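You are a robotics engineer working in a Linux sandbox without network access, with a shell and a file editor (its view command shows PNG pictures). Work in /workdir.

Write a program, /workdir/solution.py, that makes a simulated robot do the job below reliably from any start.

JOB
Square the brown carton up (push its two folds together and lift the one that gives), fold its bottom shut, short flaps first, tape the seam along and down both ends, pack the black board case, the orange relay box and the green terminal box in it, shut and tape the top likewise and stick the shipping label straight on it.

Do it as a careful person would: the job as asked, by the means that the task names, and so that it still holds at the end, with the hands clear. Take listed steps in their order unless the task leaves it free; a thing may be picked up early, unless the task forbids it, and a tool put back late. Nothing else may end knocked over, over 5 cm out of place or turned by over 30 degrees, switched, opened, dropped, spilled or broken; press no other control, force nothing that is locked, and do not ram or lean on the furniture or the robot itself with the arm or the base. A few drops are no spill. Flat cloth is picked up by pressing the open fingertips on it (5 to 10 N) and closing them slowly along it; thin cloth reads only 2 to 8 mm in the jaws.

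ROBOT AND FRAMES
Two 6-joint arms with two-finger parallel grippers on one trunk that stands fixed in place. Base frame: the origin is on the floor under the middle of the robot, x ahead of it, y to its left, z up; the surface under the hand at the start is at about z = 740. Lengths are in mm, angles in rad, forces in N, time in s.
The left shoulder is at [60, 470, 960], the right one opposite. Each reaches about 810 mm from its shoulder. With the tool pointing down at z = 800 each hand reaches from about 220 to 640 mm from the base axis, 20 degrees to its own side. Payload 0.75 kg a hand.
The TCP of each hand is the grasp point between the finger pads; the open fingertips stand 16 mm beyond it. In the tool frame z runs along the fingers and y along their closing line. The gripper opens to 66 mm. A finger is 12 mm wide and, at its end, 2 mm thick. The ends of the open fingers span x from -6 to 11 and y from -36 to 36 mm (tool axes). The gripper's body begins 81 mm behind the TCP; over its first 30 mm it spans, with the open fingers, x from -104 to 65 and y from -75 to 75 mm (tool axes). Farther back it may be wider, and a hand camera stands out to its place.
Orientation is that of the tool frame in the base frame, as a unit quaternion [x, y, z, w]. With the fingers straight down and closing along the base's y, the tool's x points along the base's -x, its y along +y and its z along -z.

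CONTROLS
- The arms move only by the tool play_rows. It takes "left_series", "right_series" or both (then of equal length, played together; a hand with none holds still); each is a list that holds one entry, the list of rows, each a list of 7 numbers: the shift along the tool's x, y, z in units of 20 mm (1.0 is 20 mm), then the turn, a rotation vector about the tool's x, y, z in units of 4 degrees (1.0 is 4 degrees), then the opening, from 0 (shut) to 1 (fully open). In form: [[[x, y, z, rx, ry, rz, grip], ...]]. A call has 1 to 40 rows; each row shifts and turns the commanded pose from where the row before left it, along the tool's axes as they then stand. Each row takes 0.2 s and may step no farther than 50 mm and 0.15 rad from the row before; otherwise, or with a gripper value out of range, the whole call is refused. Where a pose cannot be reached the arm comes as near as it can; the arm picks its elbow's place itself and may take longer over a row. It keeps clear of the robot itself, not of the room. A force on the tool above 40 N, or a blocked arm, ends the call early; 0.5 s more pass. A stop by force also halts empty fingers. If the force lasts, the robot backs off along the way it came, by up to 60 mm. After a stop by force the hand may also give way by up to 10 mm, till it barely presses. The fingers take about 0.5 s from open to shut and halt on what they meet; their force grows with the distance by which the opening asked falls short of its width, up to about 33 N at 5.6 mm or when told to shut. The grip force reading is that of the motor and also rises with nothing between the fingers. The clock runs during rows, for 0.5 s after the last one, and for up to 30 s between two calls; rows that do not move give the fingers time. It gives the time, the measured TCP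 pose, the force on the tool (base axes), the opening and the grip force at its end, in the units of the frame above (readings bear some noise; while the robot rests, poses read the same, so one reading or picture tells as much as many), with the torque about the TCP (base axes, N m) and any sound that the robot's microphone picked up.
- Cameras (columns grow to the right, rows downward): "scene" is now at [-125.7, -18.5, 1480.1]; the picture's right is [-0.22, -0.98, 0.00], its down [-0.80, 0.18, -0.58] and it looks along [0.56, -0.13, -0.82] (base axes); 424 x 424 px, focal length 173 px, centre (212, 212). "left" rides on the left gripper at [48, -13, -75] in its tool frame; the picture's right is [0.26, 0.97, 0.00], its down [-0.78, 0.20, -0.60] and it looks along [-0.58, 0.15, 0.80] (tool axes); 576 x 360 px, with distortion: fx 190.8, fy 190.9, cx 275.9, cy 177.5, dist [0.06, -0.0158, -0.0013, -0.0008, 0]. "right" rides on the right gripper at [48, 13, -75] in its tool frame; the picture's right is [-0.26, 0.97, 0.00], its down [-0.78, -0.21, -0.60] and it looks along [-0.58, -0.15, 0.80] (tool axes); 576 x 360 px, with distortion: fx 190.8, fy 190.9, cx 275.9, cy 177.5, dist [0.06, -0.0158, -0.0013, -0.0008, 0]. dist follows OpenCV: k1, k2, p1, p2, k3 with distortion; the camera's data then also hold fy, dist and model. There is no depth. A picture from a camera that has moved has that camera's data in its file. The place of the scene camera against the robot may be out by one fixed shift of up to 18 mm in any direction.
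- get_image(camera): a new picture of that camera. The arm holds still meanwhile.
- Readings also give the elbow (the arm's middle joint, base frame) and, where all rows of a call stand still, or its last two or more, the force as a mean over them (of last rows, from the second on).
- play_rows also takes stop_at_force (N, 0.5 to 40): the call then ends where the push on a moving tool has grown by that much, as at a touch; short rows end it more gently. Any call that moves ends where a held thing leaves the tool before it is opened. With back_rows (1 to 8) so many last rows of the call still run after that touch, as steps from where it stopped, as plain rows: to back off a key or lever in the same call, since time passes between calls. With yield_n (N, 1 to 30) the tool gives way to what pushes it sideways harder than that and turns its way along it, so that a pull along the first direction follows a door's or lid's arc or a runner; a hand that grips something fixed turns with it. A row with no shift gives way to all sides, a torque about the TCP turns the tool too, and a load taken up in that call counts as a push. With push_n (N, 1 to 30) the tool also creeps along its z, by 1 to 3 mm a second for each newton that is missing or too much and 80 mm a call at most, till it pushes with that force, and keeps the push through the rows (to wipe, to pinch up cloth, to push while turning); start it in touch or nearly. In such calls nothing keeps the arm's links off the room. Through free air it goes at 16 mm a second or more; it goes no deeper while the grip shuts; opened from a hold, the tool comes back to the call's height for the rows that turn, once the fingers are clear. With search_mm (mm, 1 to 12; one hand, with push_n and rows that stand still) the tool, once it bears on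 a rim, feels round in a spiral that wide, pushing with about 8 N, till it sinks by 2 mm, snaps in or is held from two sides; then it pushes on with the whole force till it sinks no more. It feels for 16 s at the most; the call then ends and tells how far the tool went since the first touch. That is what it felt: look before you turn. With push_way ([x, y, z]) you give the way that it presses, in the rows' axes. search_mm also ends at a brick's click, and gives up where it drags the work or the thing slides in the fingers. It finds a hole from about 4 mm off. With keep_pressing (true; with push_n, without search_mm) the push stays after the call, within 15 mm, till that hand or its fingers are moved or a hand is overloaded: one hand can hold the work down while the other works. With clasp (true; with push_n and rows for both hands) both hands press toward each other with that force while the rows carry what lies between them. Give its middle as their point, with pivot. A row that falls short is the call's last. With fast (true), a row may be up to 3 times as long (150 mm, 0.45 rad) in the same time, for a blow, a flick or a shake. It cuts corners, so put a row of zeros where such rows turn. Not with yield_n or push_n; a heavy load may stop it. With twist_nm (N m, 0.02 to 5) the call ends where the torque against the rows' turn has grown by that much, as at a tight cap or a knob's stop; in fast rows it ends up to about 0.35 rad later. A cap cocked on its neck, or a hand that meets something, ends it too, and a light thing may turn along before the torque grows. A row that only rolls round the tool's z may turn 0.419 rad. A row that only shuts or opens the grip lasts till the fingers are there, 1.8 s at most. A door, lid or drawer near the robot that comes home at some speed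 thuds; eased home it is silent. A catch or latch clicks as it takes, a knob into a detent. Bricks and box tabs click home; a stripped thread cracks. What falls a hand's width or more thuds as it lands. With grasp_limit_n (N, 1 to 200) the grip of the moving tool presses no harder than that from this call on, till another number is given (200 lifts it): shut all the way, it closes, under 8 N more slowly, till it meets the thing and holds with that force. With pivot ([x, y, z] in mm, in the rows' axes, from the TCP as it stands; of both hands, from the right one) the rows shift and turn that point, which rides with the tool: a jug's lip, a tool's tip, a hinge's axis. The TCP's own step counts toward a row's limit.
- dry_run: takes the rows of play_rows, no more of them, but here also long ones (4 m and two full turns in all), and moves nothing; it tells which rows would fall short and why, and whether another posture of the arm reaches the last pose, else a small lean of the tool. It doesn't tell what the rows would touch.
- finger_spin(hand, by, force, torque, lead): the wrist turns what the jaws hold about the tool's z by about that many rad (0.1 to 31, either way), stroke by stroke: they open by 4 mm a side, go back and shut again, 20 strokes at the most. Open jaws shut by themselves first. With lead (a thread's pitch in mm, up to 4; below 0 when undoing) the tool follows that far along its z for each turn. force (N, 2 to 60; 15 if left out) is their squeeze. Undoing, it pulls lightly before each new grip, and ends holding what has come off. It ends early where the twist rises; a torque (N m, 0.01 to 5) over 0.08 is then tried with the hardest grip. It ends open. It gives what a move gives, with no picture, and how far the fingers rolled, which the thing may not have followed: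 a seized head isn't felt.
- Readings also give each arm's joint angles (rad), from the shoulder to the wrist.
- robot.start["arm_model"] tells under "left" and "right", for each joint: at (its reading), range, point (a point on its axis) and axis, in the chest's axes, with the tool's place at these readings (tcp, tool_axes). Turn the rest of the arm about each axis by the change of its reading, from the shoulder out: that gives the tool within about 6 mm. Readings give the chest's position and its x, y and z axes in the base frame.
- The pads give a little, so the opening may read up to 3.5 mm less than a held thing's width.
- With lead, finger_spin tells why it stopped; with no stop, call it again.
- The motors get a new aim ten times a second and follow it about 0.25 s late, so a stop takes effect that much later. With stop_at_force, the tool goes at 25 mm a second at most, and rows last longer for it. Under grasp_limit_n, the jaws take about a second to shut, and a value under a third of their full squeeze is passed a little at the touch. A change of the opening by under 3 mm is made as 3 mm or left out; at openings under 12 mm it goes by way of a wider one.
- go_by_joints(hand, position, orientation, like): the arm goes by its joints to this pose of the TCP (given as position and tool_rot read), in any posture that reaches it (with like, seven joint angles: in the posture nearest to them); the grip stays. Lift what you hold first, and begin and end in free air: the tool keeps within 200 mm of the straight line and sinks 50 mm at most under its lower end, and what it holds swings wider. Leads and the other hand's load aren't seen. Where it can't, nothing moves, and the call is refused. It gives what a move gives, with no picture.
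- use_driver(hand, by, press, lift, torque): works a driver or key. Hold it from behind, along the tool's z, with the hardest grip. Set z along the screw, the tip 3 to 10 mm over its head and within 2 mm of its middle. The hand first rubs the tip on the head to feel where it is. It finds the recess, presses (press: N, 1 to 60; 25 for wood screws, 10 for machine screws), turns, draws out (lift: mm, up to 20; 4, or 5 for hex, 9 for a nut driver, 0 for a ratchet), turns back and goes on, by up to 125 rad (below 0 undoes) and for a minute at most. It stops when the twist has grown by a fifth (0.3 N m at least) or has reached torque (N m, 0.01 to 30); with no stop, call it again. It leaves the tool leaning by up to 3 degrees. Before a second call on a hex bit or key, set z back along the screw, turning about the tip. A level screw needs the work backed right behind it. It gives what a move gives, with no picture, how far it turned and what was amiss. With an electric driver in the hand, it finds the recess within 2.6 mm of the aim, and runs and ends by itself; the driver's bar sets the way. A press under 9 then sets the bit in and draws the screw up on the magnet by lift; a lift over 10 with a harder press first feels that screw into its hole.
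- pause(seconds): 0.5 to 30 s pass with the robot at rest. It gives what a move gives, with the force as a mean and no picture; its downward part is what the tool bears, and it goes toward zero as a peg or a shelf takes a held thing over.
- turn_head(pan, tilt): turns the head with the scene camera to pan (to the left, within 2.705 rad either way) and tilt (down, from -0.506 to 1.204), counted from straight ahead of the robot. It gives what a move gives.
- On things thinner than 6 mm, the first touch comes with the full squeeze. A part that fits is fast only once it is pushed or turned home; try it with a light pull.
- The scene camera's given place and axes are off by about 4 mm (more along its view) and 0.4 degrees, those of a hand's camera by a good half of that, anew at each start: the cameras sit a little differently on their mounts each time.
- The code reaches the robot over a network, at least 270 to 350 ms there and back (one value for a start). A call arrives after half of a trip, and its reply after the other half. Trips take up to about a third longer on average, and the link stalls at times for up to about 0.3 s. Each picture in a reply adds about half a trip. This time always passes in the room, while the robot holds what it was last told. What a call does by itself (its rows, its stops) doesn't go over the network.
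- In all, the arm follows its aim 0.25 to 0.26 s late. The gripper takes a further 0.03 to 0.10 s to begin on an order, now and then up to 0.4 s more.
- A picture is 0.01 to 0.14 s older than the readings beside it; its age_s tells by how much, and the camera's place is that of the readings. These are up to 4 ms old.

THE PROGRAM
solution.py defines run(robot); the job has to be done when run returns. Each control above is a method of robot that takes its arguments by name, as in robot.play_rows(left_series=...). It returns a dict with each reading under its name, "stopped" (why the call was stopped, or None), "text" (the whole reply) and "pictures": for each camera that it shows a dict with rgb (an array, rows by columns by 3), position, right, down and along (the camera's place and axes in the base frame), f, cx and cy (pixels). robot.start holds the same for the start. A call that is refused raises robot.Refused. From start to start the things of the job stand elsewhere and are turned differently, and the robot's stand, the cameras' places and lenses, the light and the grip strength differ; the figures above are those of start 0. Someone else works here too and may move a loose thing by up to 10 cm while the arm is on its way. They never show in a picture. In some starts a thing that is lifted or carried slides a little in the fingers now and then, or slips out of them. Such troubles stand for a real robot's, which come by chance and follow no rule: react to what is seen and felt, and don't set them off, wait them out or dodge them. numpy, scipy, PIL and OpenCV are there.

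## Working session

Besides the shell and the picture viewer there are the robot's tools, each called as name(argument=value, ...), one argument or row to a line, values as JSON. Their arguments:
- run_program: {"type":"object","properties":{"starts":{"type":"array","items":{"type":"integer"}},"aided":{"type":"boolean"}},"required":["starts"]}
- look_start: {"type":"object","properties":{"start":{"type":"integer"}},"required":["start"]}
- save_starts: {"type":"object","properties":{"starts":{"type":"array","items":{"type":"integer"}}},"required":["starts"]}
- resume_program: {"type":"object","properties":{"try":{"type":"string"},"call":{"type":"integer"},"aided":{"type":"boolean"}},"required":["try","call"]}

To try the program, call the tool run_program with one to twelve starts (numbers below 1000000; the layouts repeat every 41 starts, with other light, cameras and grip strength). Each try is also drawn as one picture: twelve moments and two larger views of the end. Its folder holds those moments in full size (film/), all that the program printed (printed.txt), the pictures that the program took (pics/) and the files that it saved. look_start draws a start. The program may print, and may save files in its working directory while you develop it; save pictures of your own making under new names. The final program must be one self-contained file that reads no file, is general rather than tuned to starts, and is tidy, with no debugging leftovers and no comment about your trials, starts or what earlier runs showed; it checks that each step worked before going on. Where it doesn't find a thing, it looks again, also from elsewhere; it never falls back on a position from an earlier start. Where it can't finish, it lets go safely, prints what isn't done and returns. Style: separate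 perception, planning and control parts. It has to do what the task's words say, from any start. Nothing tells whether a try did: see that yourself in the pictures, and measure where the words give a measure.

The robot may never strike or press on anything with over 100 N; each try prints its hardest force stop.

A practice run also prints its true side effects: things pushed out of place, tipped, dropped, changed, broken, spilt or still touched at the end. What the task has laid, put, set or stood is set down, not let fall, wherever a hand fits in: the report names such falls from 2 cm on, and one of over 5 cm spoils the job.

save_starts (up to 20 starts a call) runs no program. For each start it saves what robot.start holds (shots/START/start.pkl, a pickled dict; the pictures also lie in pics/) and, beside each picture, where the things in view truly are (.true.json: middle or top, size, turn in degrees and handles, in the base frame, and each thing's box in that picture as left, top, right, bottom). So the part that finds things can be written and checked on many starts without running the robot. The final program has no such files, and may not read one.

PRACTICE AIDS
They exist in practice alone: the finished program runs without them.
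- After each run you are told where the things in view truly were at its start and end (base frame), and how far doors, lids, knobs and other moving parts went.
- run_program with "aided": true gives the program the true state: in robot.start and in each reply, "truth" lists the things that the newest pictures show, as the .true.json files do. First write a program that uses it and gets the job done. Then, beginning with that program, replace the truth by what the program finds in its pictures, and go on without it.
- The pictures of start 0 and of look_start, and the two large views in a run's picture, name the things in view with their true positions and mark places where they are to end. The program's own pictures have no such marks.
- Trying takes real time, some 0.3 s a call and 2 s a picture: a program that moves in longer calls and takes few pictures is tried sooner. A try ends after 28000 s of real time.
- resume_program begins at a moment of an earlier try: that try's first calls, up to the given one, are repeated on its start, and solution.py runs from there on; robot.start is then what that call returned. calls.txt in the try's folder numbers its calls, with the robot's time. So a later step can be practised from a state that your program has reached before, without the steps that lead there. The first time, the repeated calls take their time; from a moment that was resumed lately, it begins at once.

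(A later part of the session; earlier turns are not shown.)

```bash
cd /workdir && cat src/moves.py
```

```text
# ---------------------------------------------------------------- planning: the moves of each step
# A plan is a list of stages, each the arguments of one Rig.move. A first stage is reached through free air.
NO_PUSH = np.zeros(3)
LEVEL = vec(1, 1, 0)
GUN_WEIGHT = 5.5 * Z
SPLAYED = -33                                  # the angle at which the front flap stays once it has been bent out
SLOTS = dict(zip(BOXES, ((-66, -22), (66, 22), (0, 0))))     # where along the carton a box goes, and the hand's lean there


def leaning(toward, degrees):
    """The tool's z when the hand leans that far from upright, toward a side."""
    return -np.cos(np.radians(degrees)) * Z - np.sin(np.radians(degrees)) * toward


def slanting(*leans):
    """The tool's z when the hand leans toward several sides at once, each a side and degrees."""
    return unit(-Z - sum(np.tan(np.radians(degrees)) * toward for toward, degrees in leans))


def fingertips(point, R, pressing=NO_PUSH):
    """The tool pose with the axes R whose fingertips, pressing that way, touch the point."""
    return Pose(point - R @ (vec(2, 0, 16) + vec(6, 2, 0) * np.tanh(4 * pressing @ R)), R)


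def against(waypoints, down, share=1.0):
    """The pushes with which the other hand keeps the carton in place against those of the waypoints."""
    return [-share * LEVEL * push - down * Z for _, push in waypoints]


def plan_dragging(hand, spot, start, end):
    """A hand presses on a spot of the flat carton and draws it along."""
    first, last = (resting(*place) @ spot for place in (start, end))
    home = LEVEL * (SHOULDER[hand] - (first + last) / 2)
    R = axes(leaning(unit(home), np.interp(np.linalg.norm(home), (420, 620), (15, 42))), x=SENSE[hand] * np.cross(home, Z))
    way = [fingertips(resting(*place) @ spot, R, -Z) for place in np.linspace(start, end, 5)]
    return [{hand: (way[0].shifted(70 * Z), 0)}, {hand: [way[0].shifted(14 * Z), way[0], -8 * Z], "pace": 8},
            {hand: way[1:], "pace": 10}, {hand: [NO_PUSH, way[-1].shifted(70 * Z)], "pace": 12}]


def together(plans):
    return [functools.reduce(dict.__or__, stages) for stages in zip(*plans)]


def squared(carton):
    """What squaring makes of a lying carton."""
    return carton.but(place=place_of(resting(*carton.place) @ Pose(np.interp(carton.angle, (15, 75), (40, 0)) * X)), angle=88)


class Squaring:
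    """The parts of squaring a lying carton. It only gives if its folds are pushed together at the height of their creases.

    rise is how much higher than that the right hand has to go."""

    def __init__(self, carton, rise=0.0):
        self.first, self.base, self.rise = carton.angle, resting(*carton.place), rise
        self.along, self.across = self.base.R[:, :2].T

    def fold(self, angle, side):
        shift = np.ptp(np.interp((self.first, angle), (15, 75), (0, 40)))
        return self.base @ (vec(shift + side * LENGTH / 2, 0, BOARD) + (side > 0) * WIDTH * rot(Y, -angle)[:, 0])

    def stop(self, angle, away=0, up=0):
        """The shut left hand on the bench at the left fold."""
        R = axes(leaning(-self.along, 38), x=-self.across)
        return fingertips(self.fold(angle, -1) - (2 + away) * self.along + (up - 2) * Z, R)

    def fork(self, angle, away=0, up=0, lean=30, finger=1):
        """The open right hand with its right fingertip (1) or its left one (-1) at the right fold."""
        R = axes(leaning(self.along, lean), x=-self.across)
        tip = self.fold(angle, 1) + away * self.along + (up + self.rise - 1) * Z
        return fingertips(tip, R).shifted(-finger * np.sign(self.along @ R[:, 1]) * OPEN / 2 * R[:, 1])

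    def feeling(self):
        """Both hands come down beside the folds; those of a flat carton are low enough for both to feel the bench."""
        first, flat = self.first, self.first < 6
        down = (BENCH + 2 - self.fold(first, 1)[2]) * flat
        return [dict(left=(self.stop(first, 13, 70), 0), right=(self.fork(first, 22, 70), OPEN)),
                dict(left=self.stop(first, 10, 12), right=self.fork(first, 13, down + 12), pace=12, settle=1.5),
                dict(left=(self.stop(first, 8), -4 * Z), right=(self.fork(first, 13, down), -6 * Z * flat), pace=4, rest=1)]

    def gripping(self):
        return [dict(right=(self.fork(self.first, 8), NO_PUSH), pace=4, settle=0.8),
                dict(left=(self.stop(self.first), -2 * Z), right=self.fork(self.first), pace=4)] + self.lifting((self.first,))

    def lifting(self, *stretches):
        def stage(angles):
            forces = np.interp(angles, (8, 15, 25, 35, 45, 60), (20, 16, 12, 8, 6, 5))
            downs = np.interp(angles, (8, 15, 60, 88), (-2, 0, 0, 4))
            return dict(left=[(self.stop(a), force * self.along + min(down, 0) * Z) for a, force, down in zip(angles, forces, downs)],
                        right=[(self.fork(a), force * unit(self.fold(a, -1) - self.fold(a, 1)) - max(down, 0) * Z)
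                               for a, force, down in zip(angles, forces, downs)], pace=10)

        return [stage([angle for angle in angles if angle >= self.first]) for angles in stretches if max(angles) >= self.first]

    def opening(self):
        return self.lifting((8,), (15,), (22, 30))

    def giving_up(self):
        return self.lifting((self.first,)) + [
            dict(left=(self.stop(self.first, 10), NO_PUSH), right=(self.fork(self.first, 13), NO_PUSH), pace=6)]

    def finishing(self):
        """Up to square; then the right hand presses on top, the left one leaves, and the carton is bent over and let back."""
        def pressing(angle, down, up=0):
            return self.fork(angle, -64, BOARD + 1 + up, -8, -1), -down * (Z + np.interp(angle, (88, 100), (0.2, 0)) * self.along)

        return self.lifting((35, 45, 60), (75, 88)) + [
            dict(right=[(self.fork(88, lean=3), -4.5 * self.along - 12 * Z), pressing(88, 22)], pace=10),
            dict(left=[(self.stop(88, 10, 3), NO_PUSH), self.stop(88, 50, 8)], right=[pressing(91, 22), pressing(100, 20)], pace=8),
            dict(left=self.stop(88, 130, 200)),
            dict(right=[pressing(*point) for point in ((110, 13), (120, 10), (130, 10), (136, 17))], pace=8, rest=3),
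            dict(right=[pressing(*point) for point in ((135, 6), (120, 4), (105, 1, 3), (90, 0, 12))], pace=8),
            dict(right=self.fork(88, -40, 60, 10, -1))]

    def plan(self):
        return self.feeling() + self.gripping() + self.opening() + self.finishing()


def plan_pinching(carton, along, lean, camera):
    """The right hand takes the back flap by its faces, with its camera above (1) or below (-1)."""
    flap = carton.flap(BACK, carton.upper[BACK])
    z = flap.R @ vec(-np.sin(np.radians(lean)), -np.cos(np.radians(lean)), 0)
    tool = Pose(flap @ vec(along, FLAP - 17, 0) - 16 * z, axes(z, x=camera * flap.R[:, 1]))
    return [dict(right=(tool.shifted(30 * flap.R[:, 1]).backed(20), 30)), dict(right=tool, pace=8, settle=1.5),
            dict(right=0, rest=3, holds=BOARD)]


def standing_poses(carton, goal, shares, lift):
    """The carton's poses on its way from lying to standing on its open top flaps."""
    poses = [carton.pose.toward(goal.pose, share) for share in shares]
    for pose, tilt in zip(poses, np.radians(90 * np.array(shares))):
        pose.p[2] = BENCH + lift + BOTTOM_UP * np.sin(tilt) + (WIDTH / 2 + BOARD) * np.cos(tilt)
    return poses


def plan_standing(carton, goal):
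    pinching = plan_pinching(carton, 25, 52, 1)
    grip = carton.pose.inv() @ pinching[1]["right"]

    def stage(shares, lift, pace):
        return dict(right=[pose @ grip for pose in standing_poses(carton, goal, shares, lift)], pace=pace)

    return pinching + [stage([0], 20, 6), stage(np.linspace(0.1, 0.5, 5), 20, 12), stage(np.linspace(0.6, 1, 5), 20, 12),
                       stage([1], 3, 4) | dict(holds=BOARD)]


def plan_shifting(carton, tool, goal):
    """The right hand, at tool on the back flap, takes the standing carton to the goal."""
    end = goal.pose @ carton.pose.inv() @ tool
    lift = 15 * Z * (carton.stance == BOTTOM_UP)
    return [dict(right=[(tool.shifted(lift), NO_PUSH), end.shifted(lift), end], pace=8, turn=2, holds=BOARD)]


def on_flap(carton, side, fold, out, along, R, share=0.8, outside=1):
    """Fingertips on an upper flap, `out` from its crease, and the push that bends the crease that far."""
    flap = carton.flap(side, fold)
    pressing = outside * flap.R[:, 2]
    moment = share * (350 if side in (LEFT, RIGHT) else 520) * np.clip(outside * fold / 12, 0, 1)
    return fingertips(flap @ vec(along, out, -outside * BOARD / 2), R, pressing), moment / out * pressing


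def from_end(carton, side, lean):
    outward = -carton.wall(side).R[:, 2]
    return axes(leaning(outward, lean), x=outward)


SHORT_FOLDS = (((0, 62, 1), (12, 62, 1), (30, 62, 1)), ((45, 60, 0.8), (60, 58, 0.8)), ((80, 52, 0.7), (97, 49, 0.6)))


def plan_left_flap(held, holder):
    """While the right hand, at holder, has the back flap, the left one straddles it, folds the left flap in and takes the hold over.

    The left flap jams if the carton is sheared or the back flap leans in; so the right hand first pulls the one square and
    the other out. A push farther from the back wall would shear a carton with an open bottom."""
    carton = held.but(place=place_of(held.pose @ Pose(-WIDTH / 2 * np.cos(np.radians(held.angle)) * X)), angle=90)
    lean, inward = (-7, 0) if held.stance == UPRIGHT else (min(held.upper[BACK], 0), 3)
    pulled = carton.flap(BACK, lean) @ held.flap(BACK, held.upper[BACK]).inv() @ holder

    def at(fold, out, share):
        return on_flap(carton, LEFT, fold, out, (WIDTH + BOARD) / 2 - inward, from_end(carton, LEFT, 48), share)

    ways = [[at(*fold) for fold in folds] for folds in SHORT_FOLDS]
    return ([dict(left=(at(-24, 62, 0)[0], 40)), dict(right=(pulled, -4 * Z), pace=4, turn=3)]
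            + [dict(left=way, right=against(way, 4), pace=8, within=20) for way in ways]
            + [dict(left=at(86, 51, 0.35), pace=8), dict(left=0, rest=2, holds=BOARD), dict(right=(30, NO_PUSH), rest=1)])


def sprung(carton):
    """The carton as its upper flaps spring back when the hands leave them."""
    front, right, back, left = carton.upper
    short = 88 if front > 40 else 45
    return carton.but(upper=(min(front, 48), min(right, short), 48 if back > 42 else min(back, 10), min(left, short)))


def leaned_flap(carton, tool, fold):
    """Where a tool that pinches the upright back flap is when that has been folded so far."""
    return carton.flap(BACK, fold) @ carton.flap(BACK, 0).inv() @ tool


def plan_right_flap(carton, holder):
    """The right hand folds the right flap in; the left one, at holder, leans the back flap over both short ones."""
    def at(fold, out, share):
        return on_flap(carton, RIGHT, fold, out, np.interp(fold, (20, 70), (-15, 10)), from_end(carton, RIGHT, 45), share)

    ways = [[at(*fold) for fold in folds] for folds in SHORT_FOLDS]
    return ([dict(right=(at(-22, 62, 0)[0], 0))] + [dict(right=way, left=against(way, 7), pace=8, within=24) for way in ways]
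            + [dict(left=[(leaned_flap(carton, holder, fold), -7 * Z) for fold in (10, 20, 30, 38)], turn=3),
               dict(right=(ways[-1][-1][0].backed(90), NO_PUSH), pace=12)])


def plan_front_flap(carton, holder):
    """The right hand folds the front flap down and keeps it there; the left one makes way, then lets go of the back flap."""
    outward, rightward = -carton.wall(FRONT).R[:, 2], carton.pose.R[:, 0]

    def stage(*folds):
        way = []
        for fold, out, lean, share in folds:
            z = slanting((outward, lean), (rightward, 40))
            way.append(on_flap(carton, FRONT, fold, out, -35, axes(z, y=np.cross(z, rightward)), share))
        return dict(right=way, left=against(way, 7), pace=8)

    ready, upright = stage((-20, 62, 25, 0))["right"][0][0], [leaned_flap(carton, holder, fold) for fold in (-10, -20, -32)]
    splay = SPLAYED * (carton.stance == UPRIGHT)
    return [dict(right=(ready.shifted(splay * (0.2 * Z - 1.3 * outward)), 0)), dict(right=ready, pace=8),
            stage((0, 62, 25, 1), (12, 62, 25, 1), (30, 62, 25, 1), (42, 60, 22, 0.8)), dict(left=upright, turn=3),
            stage((60, 58, 18, 0.8), (75, 55, 12, 0.8), (90, 52, 8, 0.8)),
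            dict(right=-15 * Z, left=NO_PUSH), dict(left=26, rest=1), dict(left=upright[-1].backed(80), pace=12)]


def astride_seam(carton, fold):
    """The open left hand with one fingertip on the back flap; when that is down, the other is on the front flap."""
    flap, out = carton.flap(BACK, fold), np.interp(fold, (20, 45, 70, 90), (60, 55, 48, 42.6))
    R = from_end(carton, LEFT, 45)
    return (Pose(flap @ vec(-55, out, -BOARD / 2) - 34 * carton.pose.R[:, 1] - R @ vec(8, 0, 16), R),
            416 / out * np.clip((fold - 15) / 25, 0, 1) * flap.R[:, 2])


def plan_back_flap(carton):
    """The left hand folds the back flap down and holds both long flaps."""
    ready = astride_seam(carton, min(5, carton.upper[BACK] - 10))[0]
    ways = [[astride_seam(carton, fold) for fold in folds] for folds in ((20, 35, 50), (65, 80, 90))]
    return ([dict(left=(ready.shifted(40 * Z), OPEN)), dict(left=ready, pace=10, within=9), dict(left=ready, settle=1.5)]
            + [dict(left=way, right=against(way, 15, 0.5), pace=8) for way in ways] + [dict(left=-22 * Z, right=-5 * Z)])


def plan_holding(carton):
    """The left hand presses both long flaps down, which have been folded before."""
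    tool = astride_seam(carton, 90)[0]
    return [dict(left=(tool.shifted(85 * Z), OPEN)), dict(left=(tool.shifted(25 * Z), -12 * Z), pace=6),
            dict(left=(tool, -22 * Z), pace=6)]


def plan_steadying(carton, side):
    """The shut left hand presses on the shut carton, at its back beside the tape gun's way or at its front beside the label."""
    spot, heading, lean, force = ((-75, 58), -40, 60, 21) if side == BACK else ((-95, -45), 0, 45, 12)
    R = axes(leaning(carton.pose.R @ rot(Z, heading) @ -X, lean), x=-Z)
    tool = fingertips(carton.top @ vec(*spot, 0), R, -Z)
    return [dict(left=(tool.shifted(30 * Z), 0)), dict(left=tool, pace=6), dict(left=-force * Z)]


def gun_raised(gun, roll, pitch=0, yaw=0):
    """The gun rolled up on the edge of its side plate, then raised and swung about its nose."""
    return gun.turned(rot(Z, yaw) @ rot(gun.R[:, 1], pitch) @ rot(gun.R[:, 0], roll), gun @ vec(141, -62, 0))


def plan_gun_grasp(gun, roll, grip=GUN_GRIP):
    tool = gun @ grip
    tool = tool.turned(rot(gun.R[:, 0], roll), tool.p).shifted(0.3 * max(roll - 6, 0) * Z)
    return [dict(right=(tool.backed(70), 42)), dict(right=tool.backed(8), pace=10, settle=1.5), dict(right=tool, pace=5),
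            dict(right=0, rest=3, holds=22)]


def plan_gun_sliding(gun, goal):
    grasp = plan_gun_grasp(gun, 0, GUN_GRIP @ Pose(R=rot(Z, 180)))
    end = goal @ gun.inv() @ grasp[2]["right"]
    return grasp + [dict(right=(end, 2 * Z), pace=8, turn=2, holds=22), dict(right=(42, NO_PUSH), rest=2),
                    dict(right=end.backed(70), pace=12)]


def gun_over(roller, way, pitch):
    """The gun on edge with its roller at that point, going that way; its nose points back (0), down (90) or ahead (180)."""
    nose = leaning(way, 90 - pitch)
    R = np.column_stack([nose, np.cross(np.cross(Z, way), nose), np.cross(Z, way)])
    return Pose(roller - R @ ROLLER, R)


def roller_at(carton, grip, s, z, pitch, push=(0, 0), lead=0):
    """The waypoint for the roller s along the seam, leftward, and z above it; lead makes up for the grip's give."""
    way = -carton.pose.R[:, 0]
    tool = gun_over(carton.top.p + s * way + z * Z, way, pitch) @ grip
    return tool.turned(rot(np.cross(Z, way), -lead), tool.p), GUN_WEIGHT + push[0] * way + push[1] * Z


def plan_gun_lifting(gun, carton):
    """The gun would pivot in the fingers by its weight; so its nose stays on the bench till it stands on edge and hangs steeply."""
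    raising = [gun_raised(gun, *angles) @ GUN_GRIP for angles in ((20,), (45,), (60,), (68, 12, -20), (78, 28, -40))]
    carrying = [roller_at(carton, GUN_GRIP, *point) for point in ((-220, 10, 100), (-150, 60, 95))]
    return [dict(right=[(tool, 3 * Z) for tool in raising], turn=4),
            dict(right=[(raising[-1].shifted(40 * Z), GUN_WEIGHT)] + carrying, holds=22)]


def plan_gun_laying(gun, carton, roll):
    """The way back from above the carton, to lay the gun down at its place."""
    raising, carrying = (stage["right"][::-1] for stage in plan_gun_lifting(gun, carton))
    tool = gun @ GUN_GRIP
    tool = tool.turned(rot(gun.R[:, 0], roll), tool.p).shifted(0.7 * roll * Z)
    return [dict(right=carrying, holds=22), dict(right=raising[0], pace=5), dict(right=raising[1:] + [(tool, NO_PUSH)], turn=4),
            dict(right=42, rest=2), dict(right=tool.backed(70), pace=12)]


def plan_rolling(carton, grip, legs, rise=0.0):
    """Take the roller through some lists of points, raised by so much, while the left hand holds the carton down and against it."""
    ways = [[roller_at(carton, grip, s, z + rise, *rest) for s, z, *rest in leg] for leg in legs]
    return [dict(right=way, left=against(way, 21), pace=6, turn=3, holds=22) for way in ways]


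def tape_strokes():
    """The roller's strokes, each as its way there through the air and its legs; the last way takes it off over the blade.

    The fingers can hold the gun only on its way down an end. So one strip goes from the top down the right end,
    and the other overlaps it along the whole seam and goes down the left end. The stroke that has no way goes on
    from the one before, once the left hand has made room for it."""
    def down(way, *points):
        z, pitch = points[0]
        first, *rest = [(124 * way, z, pitch, (-8 * way, -3.4), -2 * way) for z, pitch in points]
        return [[(138 * way, z + 2, pitch), (127 * way, z + 2, pitch), first], rest[:2], rest[2:]]

    def along(start, end, pitch, lead):
        way = np.sign(end - start)
        return [[(start, 22, pitch), (start, 13, pitch, (0, -3), lead / 2), (start, 10, pitch, (0, -12), lead)],
                *([(s, 10, 84 + 20 * way, (1.5 + 4.5 * way, -12))] for s in np.linspace(start + 14 * way, end, int(abs(end - start) / 40) + 2))]

    return [([(-50, 40, 76), (-50, 22, 76)], along(-50, -88, 76, 0)),
            ([(-92, 20, 68), (-125, 20, 100), (-136, 5, 130), (-138, -9, 142)], down(-1, (-11, 142), (-17, 142), (-32, 142), (-45, 142))),
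            ([(-136, -40, 142), (-136, 5, 125), (-128, 24, 110), (-104, 22, 98)], along(-104, 5, 98, -2)),
            ([], along(-9, 100, 98, -2)),
            ([(102, 20, 100), (125, 20, 70), (136, 5, 40), (138, -13, 22)], down(1, (-15, 22), (-21, 22), (-32, 24), (-47, 27))),
            ([(135, -44, 40), (190, -48, 70), (240, -40, 88), (200, 50, 80), (100, 70, 85)], [])]


def turning_pose(carton, goal, share, lift):
    """The carton on its way over: the axes that it has when upright."""
    tilt, level = np.pi * share, resting(*carton.place).toward(resting(*goal.place), min(1, 2.5 * share))
    height = (BOTTOM_UP if share < 0.5 else UPRIGHT) * abs(np.cos(tilt)) + (WIDTH / 2 + BOARD) * np.sin(tilt)
    return level @ Pose((lift + height) * Z, rot(X, 180 * (1 + share)))


def clasping(stage, carrying):
    """Both hands close in on the carton's ends, lift it, go through the stages that carry it, set it down and leave.

    stage makes a stage from shares of the way, the lift, the hands' push and their gap to the carton."""
    return ([stage([0], 25, 0, 30), stage([0], 0, 0, 15, settle=1.5), stage([0], 0, 0, pace=6), stage([0], 0), stage([0], 15, pace=6)]
            + [stage(shares, 15, pace=10, turn=3) for shares in carrying]
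            + [stage([1], 1, pace=4), stage([1], 1, 0), stage([1], 25, 0, 30, pace=8), stage([1], 90, 0, 40)])


def plan_turning(carton, goal):
    """Clasp the carton and turn it over."""
    def stage(shares, lift, push=10, gap=0, **manner):
        for hand in HANDS:
            manner[hand] = []
            for share in shares:
                hold = turning_pose(carton, goal, share, lift) @ Pose(12 * Z, rot(X, 20 * (hand == "left")))
                inward, tilt = -SENSE[hand] * hold.R[:, 0], np.radians(14 * (2 * share - 1))
                R = axes(np.cos(tilt) * inward - np.sin(tilt) * hold.R[:, 2], x=-hold.R[:, 2])
                manner[hand].append((fingertips(hold.p - (LENGTH / 2 + BOARD + gap) * inward, R, inward), OPEN, push * inward))
        return manner

    return clasping(stage, np.linspace(0.05, 1, 20).reshape(4, 5))


def plan_carrying(carton, goal):
    """Clasp the shut carton from above and carry it to the goal. The fingers' narrow sides would slip, so their backs bear on it."""
    def stage(shares, lift, push=10, gap=0, **manner):
        for hand, side in zip(HANDS, (LEFT, RIGHT)):
            manner[hand] = []
            for held in (carton.but(place=carton.place + share * (goal.place - carton.place)) for share in shares):
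                wall = held.wall(side)
                inward, R = wall.R[:, 2], axes(leaning(-wall.R[:, 2], 32), x=-held.pose.R[:, 1])
                manner[hand].append((fingertips(wall @ vec(0, 12 + lift, -BOARD / 2 - gap), R, inward), 0, push * inward))
        return manner

    return clasping(stage, [np.linspace(0.2, 1, 5)])


def plan_splaying(carton):
    """While the right hand holds the back flap, the left one bends the front flap out, which makes room for packing."""
    inward = carton.wall(FRONT).R[:, 2]
    R = axes(slanting((inward, 5), (-carton.pose.R[:, 0], 46)), x=-inward)

    def way(*folds):
        return [on_flap(carton, FRONT, fold, 62, 45, R, share, -1) for fold, share in folds]

    ready = way((0, 0))[0][0].shifted(18 * inward)
    ways = [way((0, 1), (-12, 1), (-24, 1)), way((-36, 1), (-48, 1)), way((-60, 1)), way((-50, 0.4), (-35, 0), (-15, 0))]
    return ([dict(left=(ready.shifted(40 * Z), 0)), dict(left=ready, pace=10)]
            + [dict(left=points, right=against(points, 6), pace=6) for points in ways]
            + [dict(left=ways[-1][-1][0].shifted(50 * Z), right=NO_PUSH)])


def box_grip(end, lean, camera, offset, height=10):
    """The tool's pose on a box: leaning toward an end, its camera on that side (1) or the other, offset away from that end."""
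    return fingertips(vec(-end * offset, 0, height), axes(leaning(end * X, lean), x=camera * end * X))


def packing_grip(box, end):
    return box_grip(end, 22, 1, box.size[0] / 2 - 16, 12)


def plan_picking(hand, box, pose, grip):
    tool = pose @ grip
    return [{hand: (tool.shifted(65 * Z), OPEN)}, {hand: tool.shifted(28 * Z), "pace": 10, "settle": 1.5},
            {hand: tool, "pace": 6, "within": 7}, {hand: 0, "rest": 2, "holds": box.size[1]},
            {hand: (tool.shifted(50 * Z), 1.5 * Z), "pace": 10, "holds": box.size[1]}]


def plan_placing(hand, box, pose, grip):
    tool = pose @ grip
    return [{hand: tool.shifted(50 * Z)}, {hand: tool.shifted(12 * Z), "pace": 10, "settle": 1.5, "holds": box.size[1]},
            {hand: tool, "pace": 4}, {hand: (OPEN, NO_PUSH), "rest": 2}, {hand: tool.shifted(65 * Z)}]


def in_carton(carton, box, grip, x, lean, lift):
    """The pose of a box that lies across the carton, x along it and rolled by lean, with the fingers near the front wall."""
    pose = Pose((0, box.size[0] / 2 - 63, 0), rot(Z, 90 * np.sign(grip.R[0, 0])))
    pose = pose.turned(rot(Y, -lean), pose @ grip @ vec(2, 0, 16))
    lowest = points_on(placed(pose, box.hull))[:, 2].min()
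    return carton.pose @ pose.shifted(vec(x, 0, lift - lowest + SUNK + BOARD / 2 - HEIGHT / 2))


def plan_packing(carton, box, grip):
    (x, lean), width = SLOTS[box.name], box.size[1]
    above, inside, *down = (in_carton(carton, box, grip, share * x, tilt * lean, lift) @ grip
                            for share, tilt, lift in ((0, 0, 190), (0, 0, 45), (0.5, 0.8, 25), (1, 1, 10), (1, 1, 2)))
    return [dict(right=(above, 1.5 * Z)), dict(right=inside, pace=10, holds=width), dict(right=down[:2], pace=6, turn=3),
            dict(right=down[2], pace=4), dict(right=(width + 12, NO_PUSH), rest=3), dict(right=down[2].backed(28), pace=6),
            dict(right=[inside, above], pace=12)]


def label_grip(pitch, turn):
    """The tool's pose on the label's end, fingers above and below; the hand comes from turn degrees to the left."""
    R = rot(Y, pitch) @ rot(Z, -turn) @ axes(X, x=Y)
    return fingertips(vec(14 - LABEL.size[0] / 2, 0, 0), R)


def plan_label_taking(feeder, turn):
    label = feeder @ LABEL_ON_FEEDER
    tool, out = label @ label_grip(15, turn), -label.R[:, 0]
    return [dict(left=(tool.backed(45), 24)), dict(left=tool.backed(20), pace=8, settle=1.5), dict(left=tool, pace=6),
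            dict(left=0, rest=3), dict(left=tool.shifted(40 * out + 12 * Z), pace=5),
            dict(left=[tool.shifted(70 * out + 55 * Z), tool.shifted(70 * out + 110 * Z)], pace=8)]


def label_goal(carton):
    return carton.top @ Pose(30 * Y)


def over_label(label, s, z, opening, force=0):
    """The right hand's fingertips z above the laid label and s along it."""
    return fingertips(label @ vec(s, 0, z), axes(leaning(label.R[:, 0], 35), x=label.R[:, 0])), opening, -force * Z


def plan_label_laying(label, turn):
    """The left hand lays the label from its drooping end on; the right one holds it while the left one slips out."""
    def held(s, z, pitch):
        return (label @ label_grip(pitch, turn)).shifted(label.R @ vec(s, 0, z))

    return ([dict(left=held(14, 75, 15), right=over_label(label, 105, 55, 50))]
            + [dict(left=held(*point), pace=5) for point in ((13, 48, 15), (7, 30, 18), (2, 15, 21), (0, 3, 23))]
            + [dict(right=[over_label(label, 40, 20, 50), over_label(label, 40, 0, 50), over_label(label, 40, 0, 50, 6)], pace=6),
               dict(right=[over_label(label, 40, 8, 50), over_label(label, 5, 12, 50), over_label(label, 5, 0, 50, 6)], pace=6),
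               dict(left=(held(0, 9, 23), 12), rest=2), dict(left=held(0, 11, 23).shifted(-35 * label.R[:, 0]), pace=4),
               dict(left=held(-80, 60, 23)), dict(right=over_label(label, 5, 25, 50))])


def plan_label_pressing(label):
    """The right hand draws its fingertips over the whole label."""
    strokes = [dict(right=[over_label(label, -52, 12, opening), over_label(label, -52, 0, opening, 6),
                           over_label(label, 52, 0, opening, 6), over_label(label, 52, 12, opening)], pace=8) for opening in (64, 36, 10)]
    return [dict(right=over_label(label, 5, 25, 50))] + strokes + [dict(right=over_label(label, 80, 70, OPEN))]
```

```bash
cd /workdir && cat src/hands.py
```

```text
# ---------------------------------------------------------------- control: moving through the room
LOW_THINGS = block((200, -1500, 600), (1100, 600, BENCH + 60))          # what may lie on the bench unseen
FAR_THINGS = block((600, -1500, 600), (1100, 600, BENCH + 270))         # and stand at its back


class Hands:
    """Takes the arms through plans, and through free air to where those begin."""

    def __init__(self, rig, world):
        self.rig, self.world, self.arms = rig, world, rig.arms

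    def obstacles(self, hand):
        other = self.arms["left" if hand == "right" else "right"]
        return (FURNITURE + [LOW_THINGS, self.world.map.leaflet if self.world.map else FAR_THINGS] + self.world.blocks()
                + arm_blocks(other.hand, other.goal, other.gap) + self.world.load(other.hand, other.target))

    def travel(self, hand, q, margin=25, rest=0):
        arm, blocks = self.arms[hand], self.obstacles(hand)
        skin = np.vstack([hand_points(arm.gap)] + [points_on([item]) for item in self.world.load(hand, Pose())])
        if arm.goal[4] * q[4] < 0:
            self.rig.swing(hand, find_route(hand, arm.goal, hub(arm.goal), skin, blocks, margin))
            self.rig.jump(hand, hub(q))
        self.rig.swing(hand, find_route(hand, arm.goal, q, skin, blocks, margin), rest)

    def park(self, *hands):
        for arm in map(self.arms.get, hands):
            if not np.allclose(arm.goal, PARK, atol=0.1):
                self.travel(arm.hand, PARK, 40)
            if not arm.exact:
                self.rig.jump(arm.hand, PARK + 0.05 * np.eye(6)[4])

    def approach(self, plan, hands=HANDS):
        """Bring the hands to where a plan begins, in postures that last through it."""
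        hands = [hand for hand in hands if course(plan[:1], hand)]
        for hand in hands:
            path, room = follow_plan(hand, plan, self.arms[hand].goal[4] * (hand in self.world.loads))
            opening = course(plan, hand)[0][1]
            if room <= 0:
                raise Trouble(f"the {hand} arm cannot reach all the way")
            if hand not in self.world.loads and opening != self.arms[hand].opening:
                self.rig.move(**{hand: opening})
            self.travel(hand, path[0])
        self.rig.settle(*hands)

    def perform(self, plan):
        for stage in plan:
            self.rig.move(**stage)

    def run(self, plan):
        self.approach(plan)
        self.perform(plan[1:])

    def point_camera(self, hand, points, eye):
        """Show some points to a free hand's camera, from near that eye; whether that can be done."""
        q = viewpoint(hand, self.arms[hand].goal, points, eye, self.obstacles(hand))
        if q is not None:
            self.rig.move(**{hand: OPEN})
            self.travel(hand, q, rest=1)
        return q is not None

    def back_off(self, hand, mm=60):
        """Stop pushing, open the fingers a little if they hold something, and draw the hand back."""
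        arm = self.arms[hand]
        if arm.gap > arm.opening + 1:
            self.rig.move(**{hand: (arm.gap + 27, NO_PUSH)}, rest=1)
        self.world.loads.pop(hand, None)
        ways = ([arm.pose.backed(15 * share), arm.pose.backed(mm * share).shifted(mm * (1 - share) * Z)] for share in (1, 0.5, 0))
        way, _ = choose(ways, lambda way: joint_room(solve_arm(hand, way[-1], arm.goal)), 0.02)
        self.rig.move(**{hand: [(way[0], NO_PUSH), way[1]]}, pace=10)
```

```bash
cd /workdir && cat lg; for s in 76_5 76_11 76_8 76_16; do echo "== $s"; ./lg $s 2>/dev/null | grep -v "auto pic" | awk '/^@4/{c++} c==1' | cut -c1-200 | head -18 | tail -12; done
```

```text
#!/usr/bin/env python3
"""lg RUN [FROM [TO]] : whole log between calls; lg RUN s|e : summary / events only. RUN: last, 58, 58_17, _17 ; 58* = all starts"""
import sys,os,glob,re,time
ds=glob.glob('/workdir/runs/*'); num=lambda d:int(os.path.basename(d).split('_')[0]); run=sys.argv[1]; a=sys.argv[2:]
if run.startswith('_'): ds=[max((d for d in ds if d.endswith('_start'+run[1:])),key=num)]
elif '_' in run: x,y=run.split('_'); ds=[d for d in ds if num(d)==int(x) and d.endswith('_start'+y)]
elif '-' in run: x,y=run.split('-'); ds=sorted(d for d in ds if int(x)<=num(d)<=int(y))
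else: n=max(map(num,ds)) if run=='last' else int(run); ds=sorted(d for d in ds if num(d)==n)
mode=a.pop(0) if a and a[0] in 'se' else ''; lo=int(a[0]) if a else 0; hi=int(a[1]) if len(a)>1 else 10**9
print(time.strftime('%T'))
for d in ds:
    print('==',os.path.basename(d)); n=0; step=''
    for l in open(d+'/log.txt'):
        m=re.match(r'!?[#*](\d+)',l) or re.search(r'^@.*#(\d+)',l)
        if m: n=int(m.group(1))
        if not lo<=n<=hi or mode and l[0]=='#' or mode=='e' and l[0]=='*' and ' NO' not in l and 'layout' not in l: continue
        l=re.sub(' +',' ',l.rstrip())[:200]
        if mode=='e' and l[0]=='@' and l[:4]!='@end': step=l; continue
        if step and l[:4]!='@end': print(step)
        step=''; print(l)
== 76_5
#161 L(393 7 970) e(3 1 -2)0
#162 L(390 6 975) e(1 -1 3)1
#163 L(388 6 972) e(-1 0 0)0
#164 R(472 -166 979) e(0 -4 -5)0 F(-13 -5 0) g2.4 |carton (309 -184 868) y-65 t91
#165 L(399 -53 968) e(-14 -7 -4)2 F(-13 16 1) R(472 -166 979) e(-0 -3 -5)1 F(-5 -6 1) g2.4 |carton (353 -245 864) y-64 t90 BB=-6 LB=18 Lw=115
#166 L(415 -74 961) e(-10 -4 6)1 F(-14 19 12) g42.0 R(485 -185 978) e(14 -22 -6)3 F(-7 -11 -0) g2.7 |carton (374 -272 864) y-66 t90 Lw=121
! at move:1873 < perform:2043 < run:2047 < shut:2396
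! Trouble: the right hand is held up
#170 L(411 -77 951) e(-14 -7 -4)2 Lw=123
#171 L(391 -37 994) e(-2 -1 2)1 |carton (318 -205 868) y-64 t91 LB=9 Lw=96
#172 R(471 -163 979) e(-1 -0 -5)1 |carton (317 -203 864) y-65 t90 BB=-1
#173 R(492 -205 1015) e(-1 -1 -1)0
== 76_11
#155 L(388 6 972) e(1 0 -1)0
#156 R(470 -166 980) e(0 -2 -4)0 F(-13 -4 -1) g2.3 |carton (302 -186 865) y-65 t90
#157 L(403 -52 969) e(-9 -5 -3)1 F(-12 16 2) R(472 -167 979) e(2 -3 -5)1 F(-8 -9 -2) g2.3 |carton (331 -235 864) y-65 t90 BB=-4 LB=20 Lw=106
#158 L(414 -73 955) e(-8 -3 1)2 F(-14 20 8) g41.8 R(486 -186 979) e(16 -22 -5)3 F(6 -9 3) g2.9 |carton (355 -267 864) y-66 t90 BB=-7 Lw=114
! at move:1873 < perform:2043 < run:2047 < shut:2396
! Trouble: the right hand is held up
#162 L(412 -77 951) e(-11 -7 -3)2
#163 L(392 -39 993) e(-1 -2 1)1 |carton (313 -208 864) y-64 t90 BB=-2 LB=10 Lw=96
#164 R(470 -162 980) e(-0 2 -4)1
#165 R(491 -204 1016) e(-1 0 -1)0
#166 L(325 495 1266) e(1 -2 -1)0
#167 R(326 -497 1269) e(2 -0 2)0
== 76_8
#186 L(392 -3 972) e(-1 0 0)0
#187 R(471 -174 980) e(-0 0 -4)0 F(-13 -4 -2) g2.4 |carton (311 -197 867) y-65 t91
#188 L(403 -62 968) e(-14 -6 -4)2 F(-14 15 1) R(473 -175 979) e(1 -1 -5)1 F(-9 -8 -2) g2.4 |carton (351 -257 864) y-65 t90 BB=-4 LB=17 Lw=112
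#189 L(418 -82 957) e(-10 -3 3)1 F(-16 22 9) g41.6 R(486 -194 979) e(15 -20 -5)4 F(3 -9 1) g2.8 |carton (375 -286 864) y-66 t90 Lw=120
! at move:1873 < perform:2043 < run:2047 < shut:2396
! Trouble: the right hand is held up
#193 L(413 -87 951) e(-15 -8 -4)3 |carton (378 -284 864) y-66 t90 Lw=123
#194 L(395 -47 994) e(-1 -1 2)1 |carton (327 -226 866) y-64 t91 LB=8 Lw=99
#195 R(469 -170 982) e(-2 4 -2)1 |carton (326 -223 864) y-64 t90 BB=-1 Lw=95
#196 R(490 -209 1021) e(-1 3 1)0
#197 L(323 498 1269) e(-1 1 2)0
#198 R(324 -497 1267) e(-0 -0 -1)0
== 76_16
#209 L(387 6 973) e(0 1 1)0
#210 L(386 6 970) e(-0 1 -2)0
#211 L(386 5 971) e(-1 -0 -1)1
#212 R(474 -170 980) e(3 -5 -4)0 F(-11 -4 0) g2.3 |carton (308 -187 865) y-65 t90
#213 L(400 -52 968) e(-10 -5 -4)1 F(-13 17 1) R(474 -168 979) e(3 -3 -5)1 F(-8 -8 -1) g2.3 |carton (355 -251 864) y-65 t90 BB=-4 LB=13 Lw=117
#214 L(414 -75 961) e(-7 -4 7)1 F(-14 21 9) g41.3 R(485 -183 980) e(14 -19 -4)3 F(4 -8 4) g2.7 |carton (385 -282 864) y-66 t90 BB=-8 Lw=128
! at move:1873 < perform:2043 < run:2047 < shut:2396
! Trouble: the right hand is held up
#218 L(415 -75 952) e(-7 -4 -3)1 |carton (402 -279 864) y-65 t90 BB=-3 LB=6 Lw=135
#219 L(394 -37 996) e(-3 -3 3)0 |carton (330 -226 870) y-65 t92 LB=3 Lw=105
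#220 R(470 -163 980) e(-1 1 -3)1 |carton (323 -217 864) y-64 t90 Lw=97
#221 R(492 -204 1018) e(-1 1 0)0
```

```bash
cd /workdir && for s in 68_0 68_1 68_6 76_0 76_4 76_6 76_7; do echo "== $s"; ./lg $s 2>/dev/null | grep -v "auto pic" | awk '/^@4/{c++} c==1' | cut -c1-200 | grep -A7 -B1 -m1 "^#[0-9]* R.*F(.*g2" | head -9; done
```

```text
== 68_0
#154 L(425 10 972) e(-1 0 0)0
#155 R(505 -162 988) e(6 -8 4)1 F(-8 -5 5) g2.4 |carton (344 -185 868) y-66 t90
#156 L(451 -40 968) e(1 3 -4)0 F(-10 15 -1) R(503 -159 988) e(4 -5 4)1 F(-7 -9 4) g2.4 LB=34
#157 L(463 -60 948) e(2 6 -7)1 F(-10 15 3) R(504 -159 987) e(5 -5 3)1 F(-8 -8 5) g2.4 |carton (348 -194 866) y-66 t90 LB=66 Lw=89
#158 L(462 -65 921) e(1 1 -0)0 F(2 -1 7) R(504 -160 987) e(5 -6 3)1 F(-12 -6 4) g2.4 |carton (345 -189 866) y-66 t89 BB=-3 LB=98 Lw=87
#159 L(463 -66 928) e(1 2 -2)0 F(1 0 -4) LB=89
#160 L(459 -68 930) e(-2 0 -0)0 F(0 -2 -0) g2.6 |carton (351 -200 867) y-66 t90 Lw=92
#161 R(501 -154 984) e(2 0 -1)0
#162 R(516 -188 1015) e(-1 1 1)0
== 68_1
#169 L(393 -4 972) e(1 0 -0)0
#170 R(471 -178 980) e(2 -2 -4)0 F(-9 -5 0) g2.5 |carton (310 -196 865) y-64 t90
#171 L(417 -56 969) e(1 1 -3)1 F(-8 12 1) R(472 -177 979) e(2 0 -5)0 F(9 -3 4) g2.5 LB=32
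#172 L(429 -78 948) e(1 3 -7)1 F(-8 14 3) R(472 -177 980) e(2 -0 -4)0 F(-8 -6 -1) g2.5 |carton (314 -204 865) y-64 t90 LB=66 Lw=89
#173 L(429 -80 919) e(1 0 -2)0 F(1 -2 6) R(472 -177 980) e(2 -0 -4)0 F(-8 -2 0) g2.5 LB=98
#174 L(430 -81 931) e(1 1 0)0 F(1 -2 -3) |carton (312 -199 864) y-64 t90 LB=85 Lw=87
#175 L(427 -83 932) e(-1 -1 2)0 F(2 -4 1) g2.5 |carton (318 -209 864) y-64 t90 Lw=92
#176 R(471 -176 980) e(1 1 -4)1
#177 R(486 -211 1014) e(-0 1 -1)0
== 68_6
#149 L(403 9 972) e(0 0 -0)0
#150 R(473 -167 982) e(1 -3 -2)1 F(-14 -4 -3) g2.4 |carton (311 -185 871) y-66 t91
#151 L(428 -42 970) e(3 2 -2)0 F(-7 12 1) R(471 -166 981) e(-1 -1 -4)1 F(-4 -5 -0) g2.4 |carton (309 -184 865) y-65 t90 BB=-4 LB=23 Lw=84
#152 L(439 -66 959) e(4 1 4)1 F(-8 13 6) R(475 -172 981) e(3 -8 -4)1 F(0 -4 -0) g2.4 |carton (308 -178 865) y-64 t90 FB=-4 LB=33 Lw=79
#153 L(442 -72 948) e(7 -4 27)4 F(5 -4 21) R(477 -173 980) e(5 -8 -5)1 F(-4 -2 -1) g2.6 FB=-8 LB=43
! at move:1849 < perform:2019 < run:2023 < shut:2367
! Trouble: the left hand is held up
#157 R(474 -167 982) e(2 -3 -3)1 |carton (311 -178 864) y-62 t90 Lw=77
#158 R(495 -208 1023) e(1 -2 2)1
== 76_0
#148 L(429 7 973) e(-0 -0 1)0
#149 R(511 -163 979) e(-2 -0 -5)1 F(-17 -6 -3) g2.4 |carton (346 -190 871) y-65 t93
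#150 L(448 -46 969) e(-6 -2 -3)1 F(-14 16 1) R(510 -162 978) e(-3 1 -6)1 F(-14 -9 -2) g2.4 |carton (369 -229 866) y-64 t91 BB=-4 LB=28 Lw=102
#151 L(462 -69 959) e(-3 -0 4)0 F(-12 18 8) R(519 -175 978) e(6 -11 -7)1 F(4 -5 2) g2.4 LB=45 Lw=99
#152 L(464 -69 922) e(-1 -1 1)0 F(3 -3 8) R(515 -167 978) e(2 -4 -6)1 F(12 2 6) g2.4 |carton (353 -197 864) y-65 t90 LB=96 Lw=87
#153 L(466 -69 927) e(-0 1 -4)1 F(0 0 -4) LB=89
#154 L(465 -69 928) e(-1 0 -2)1 F(9 -9 1) g2.6 LB=79
#155 R(512 -163 979) e(-1 0 -5)1 BB=-1
#156 R(528 -195 1012) e(-3 2 2)1
== 76_4
#173 L(389 4 973) e(1 0 1)0
#174 R(474 -167 980) e(2 -4 -4)0 F(-11 -5 1) g2.4 |carton (307 -191 865) y-65 t90
#175 L(412 -48 969) e(-1 1 -3)1 F(-9 15 -1) R(472 -163 981) e(1 -0 -3)1 F(-5 -6 1) g2.4 |carton (309 -199 864) y-64 t90 LB=34 Lw=90
#176 L(425 -68 949) e(1 4 -6)1 F(-9 15 2) R(472 -164 980) e(1 -0 -4)1 F(-5 -5 2) g2.4 |carton (315 -209 864) y-64 t90 LB=66 Lw=94
#177 L(424 -74 920) e(0 -2 -0)0 F(1 -2 7) R(472 -163 980) e(1 0 -4)1 F(-1 -1 4) g2.4 |carton (307 -194 864) y-64 t90 LB=97 Lw=87
#178 L(425 -73 931) e(-0 1 1)0 F(-0 1 -5) LB=86
#179 L(425 -74 932) e(0 0 2)1 F(5 -5 0) g2.4 |carton (313 -206 865) y-64 t91 Lw=92
#180 R(472 -164 980) e(1 -0 -4)1
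#181 R(491 -197 1011) e(0 1 -0)1
== 76_6
#167 L(385 10 973) e(-1 0 1)0
#168 R(467 -163 982) e(-3 2 -2)0 F(-11 -4 -2) g2.4 |carton (307 -184 865) y-65 t90
#169 L(410 -42 969) e(-0 0 -3)0 F(-8 12 1) R(464 -160 980) e(-5 5 -4)1 F(-9 -7 0) g2.4 LB=33
#170 L(421 -63 950) e(0 2 -5)1 F(-7 12 3) R(466 -162 980) e(-4 4 -3)1 F(-1 -4 2) g2.4 |carton (311 -194 864) y-64 t90 LB=64 Lw=90
#171 L(421 -66 919) e(-0 -0 -2)0 F(-0 1 6) R(466 -161 980) e(-4 4 -4)1 F(-2 -1 3) g2.4 |carton (308 -189 864) y-64 t90 LB=98 Lw=88
#172 L(421 -67 931) e(-0 0 1)0 F(0 -0 -5) LB=85
#173 L(422 -68 932) e(0 -0 2)1 F(3 -3 1) g2.4 |carton (314 -198 864) y-65 t90 Lw=92
#174 R(466 -161 981) e(-4 4 -3)1
#175 R(479 -191 1010) e(-5 5 -1)1
== 76_7
#128 L(394 8 972) e(-0 1 -0)0
#129 R(473 -167 979) e(1 -2 -5)0 F(-12 -4 -2) g2.5 |carton (305 -185 868) y-65 t91
#130 L(416 -44 967) e(-1 1 -5)0 F(-8 12 1) R(471 -165 981) e(-0 -1 -3)1 F(-11 -8 -2) g2.5 |carton (307 -190 865) y-64 t90 LB=33
#131 L(428 -65 947) e(1 3 -7)1 F(-8 12 3) R(473 -167 980) e(1 -3 -4)1 F(-5 -5 -2) g2.5 |carton (312 -199 865) y-64 t90 LB=66 Lw=90
#132 L(428 -69 917) e(-0 -0 -3)1 F(2 -2 7) R(473 -168 980) e(1 -3 -4)0 F(-2 -1 2) g2.5 |carton (308 -193 865) y-64 t90 LB=100 Lw=87
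#133 L(428 -69 930) e(-1 1 -0)0 F(0 -0 -4) LB=86
#134 L(426 -71 932) e(-3 -1 2)1 F(3 -5 -0) g2.5 |carton (315 -201 864) y-65 t90 Lw=92
#135 R(473 -166 981) e(1 -2 -3)1
#136 R(491 -202 1012) e(-0 -1 -1)0
```

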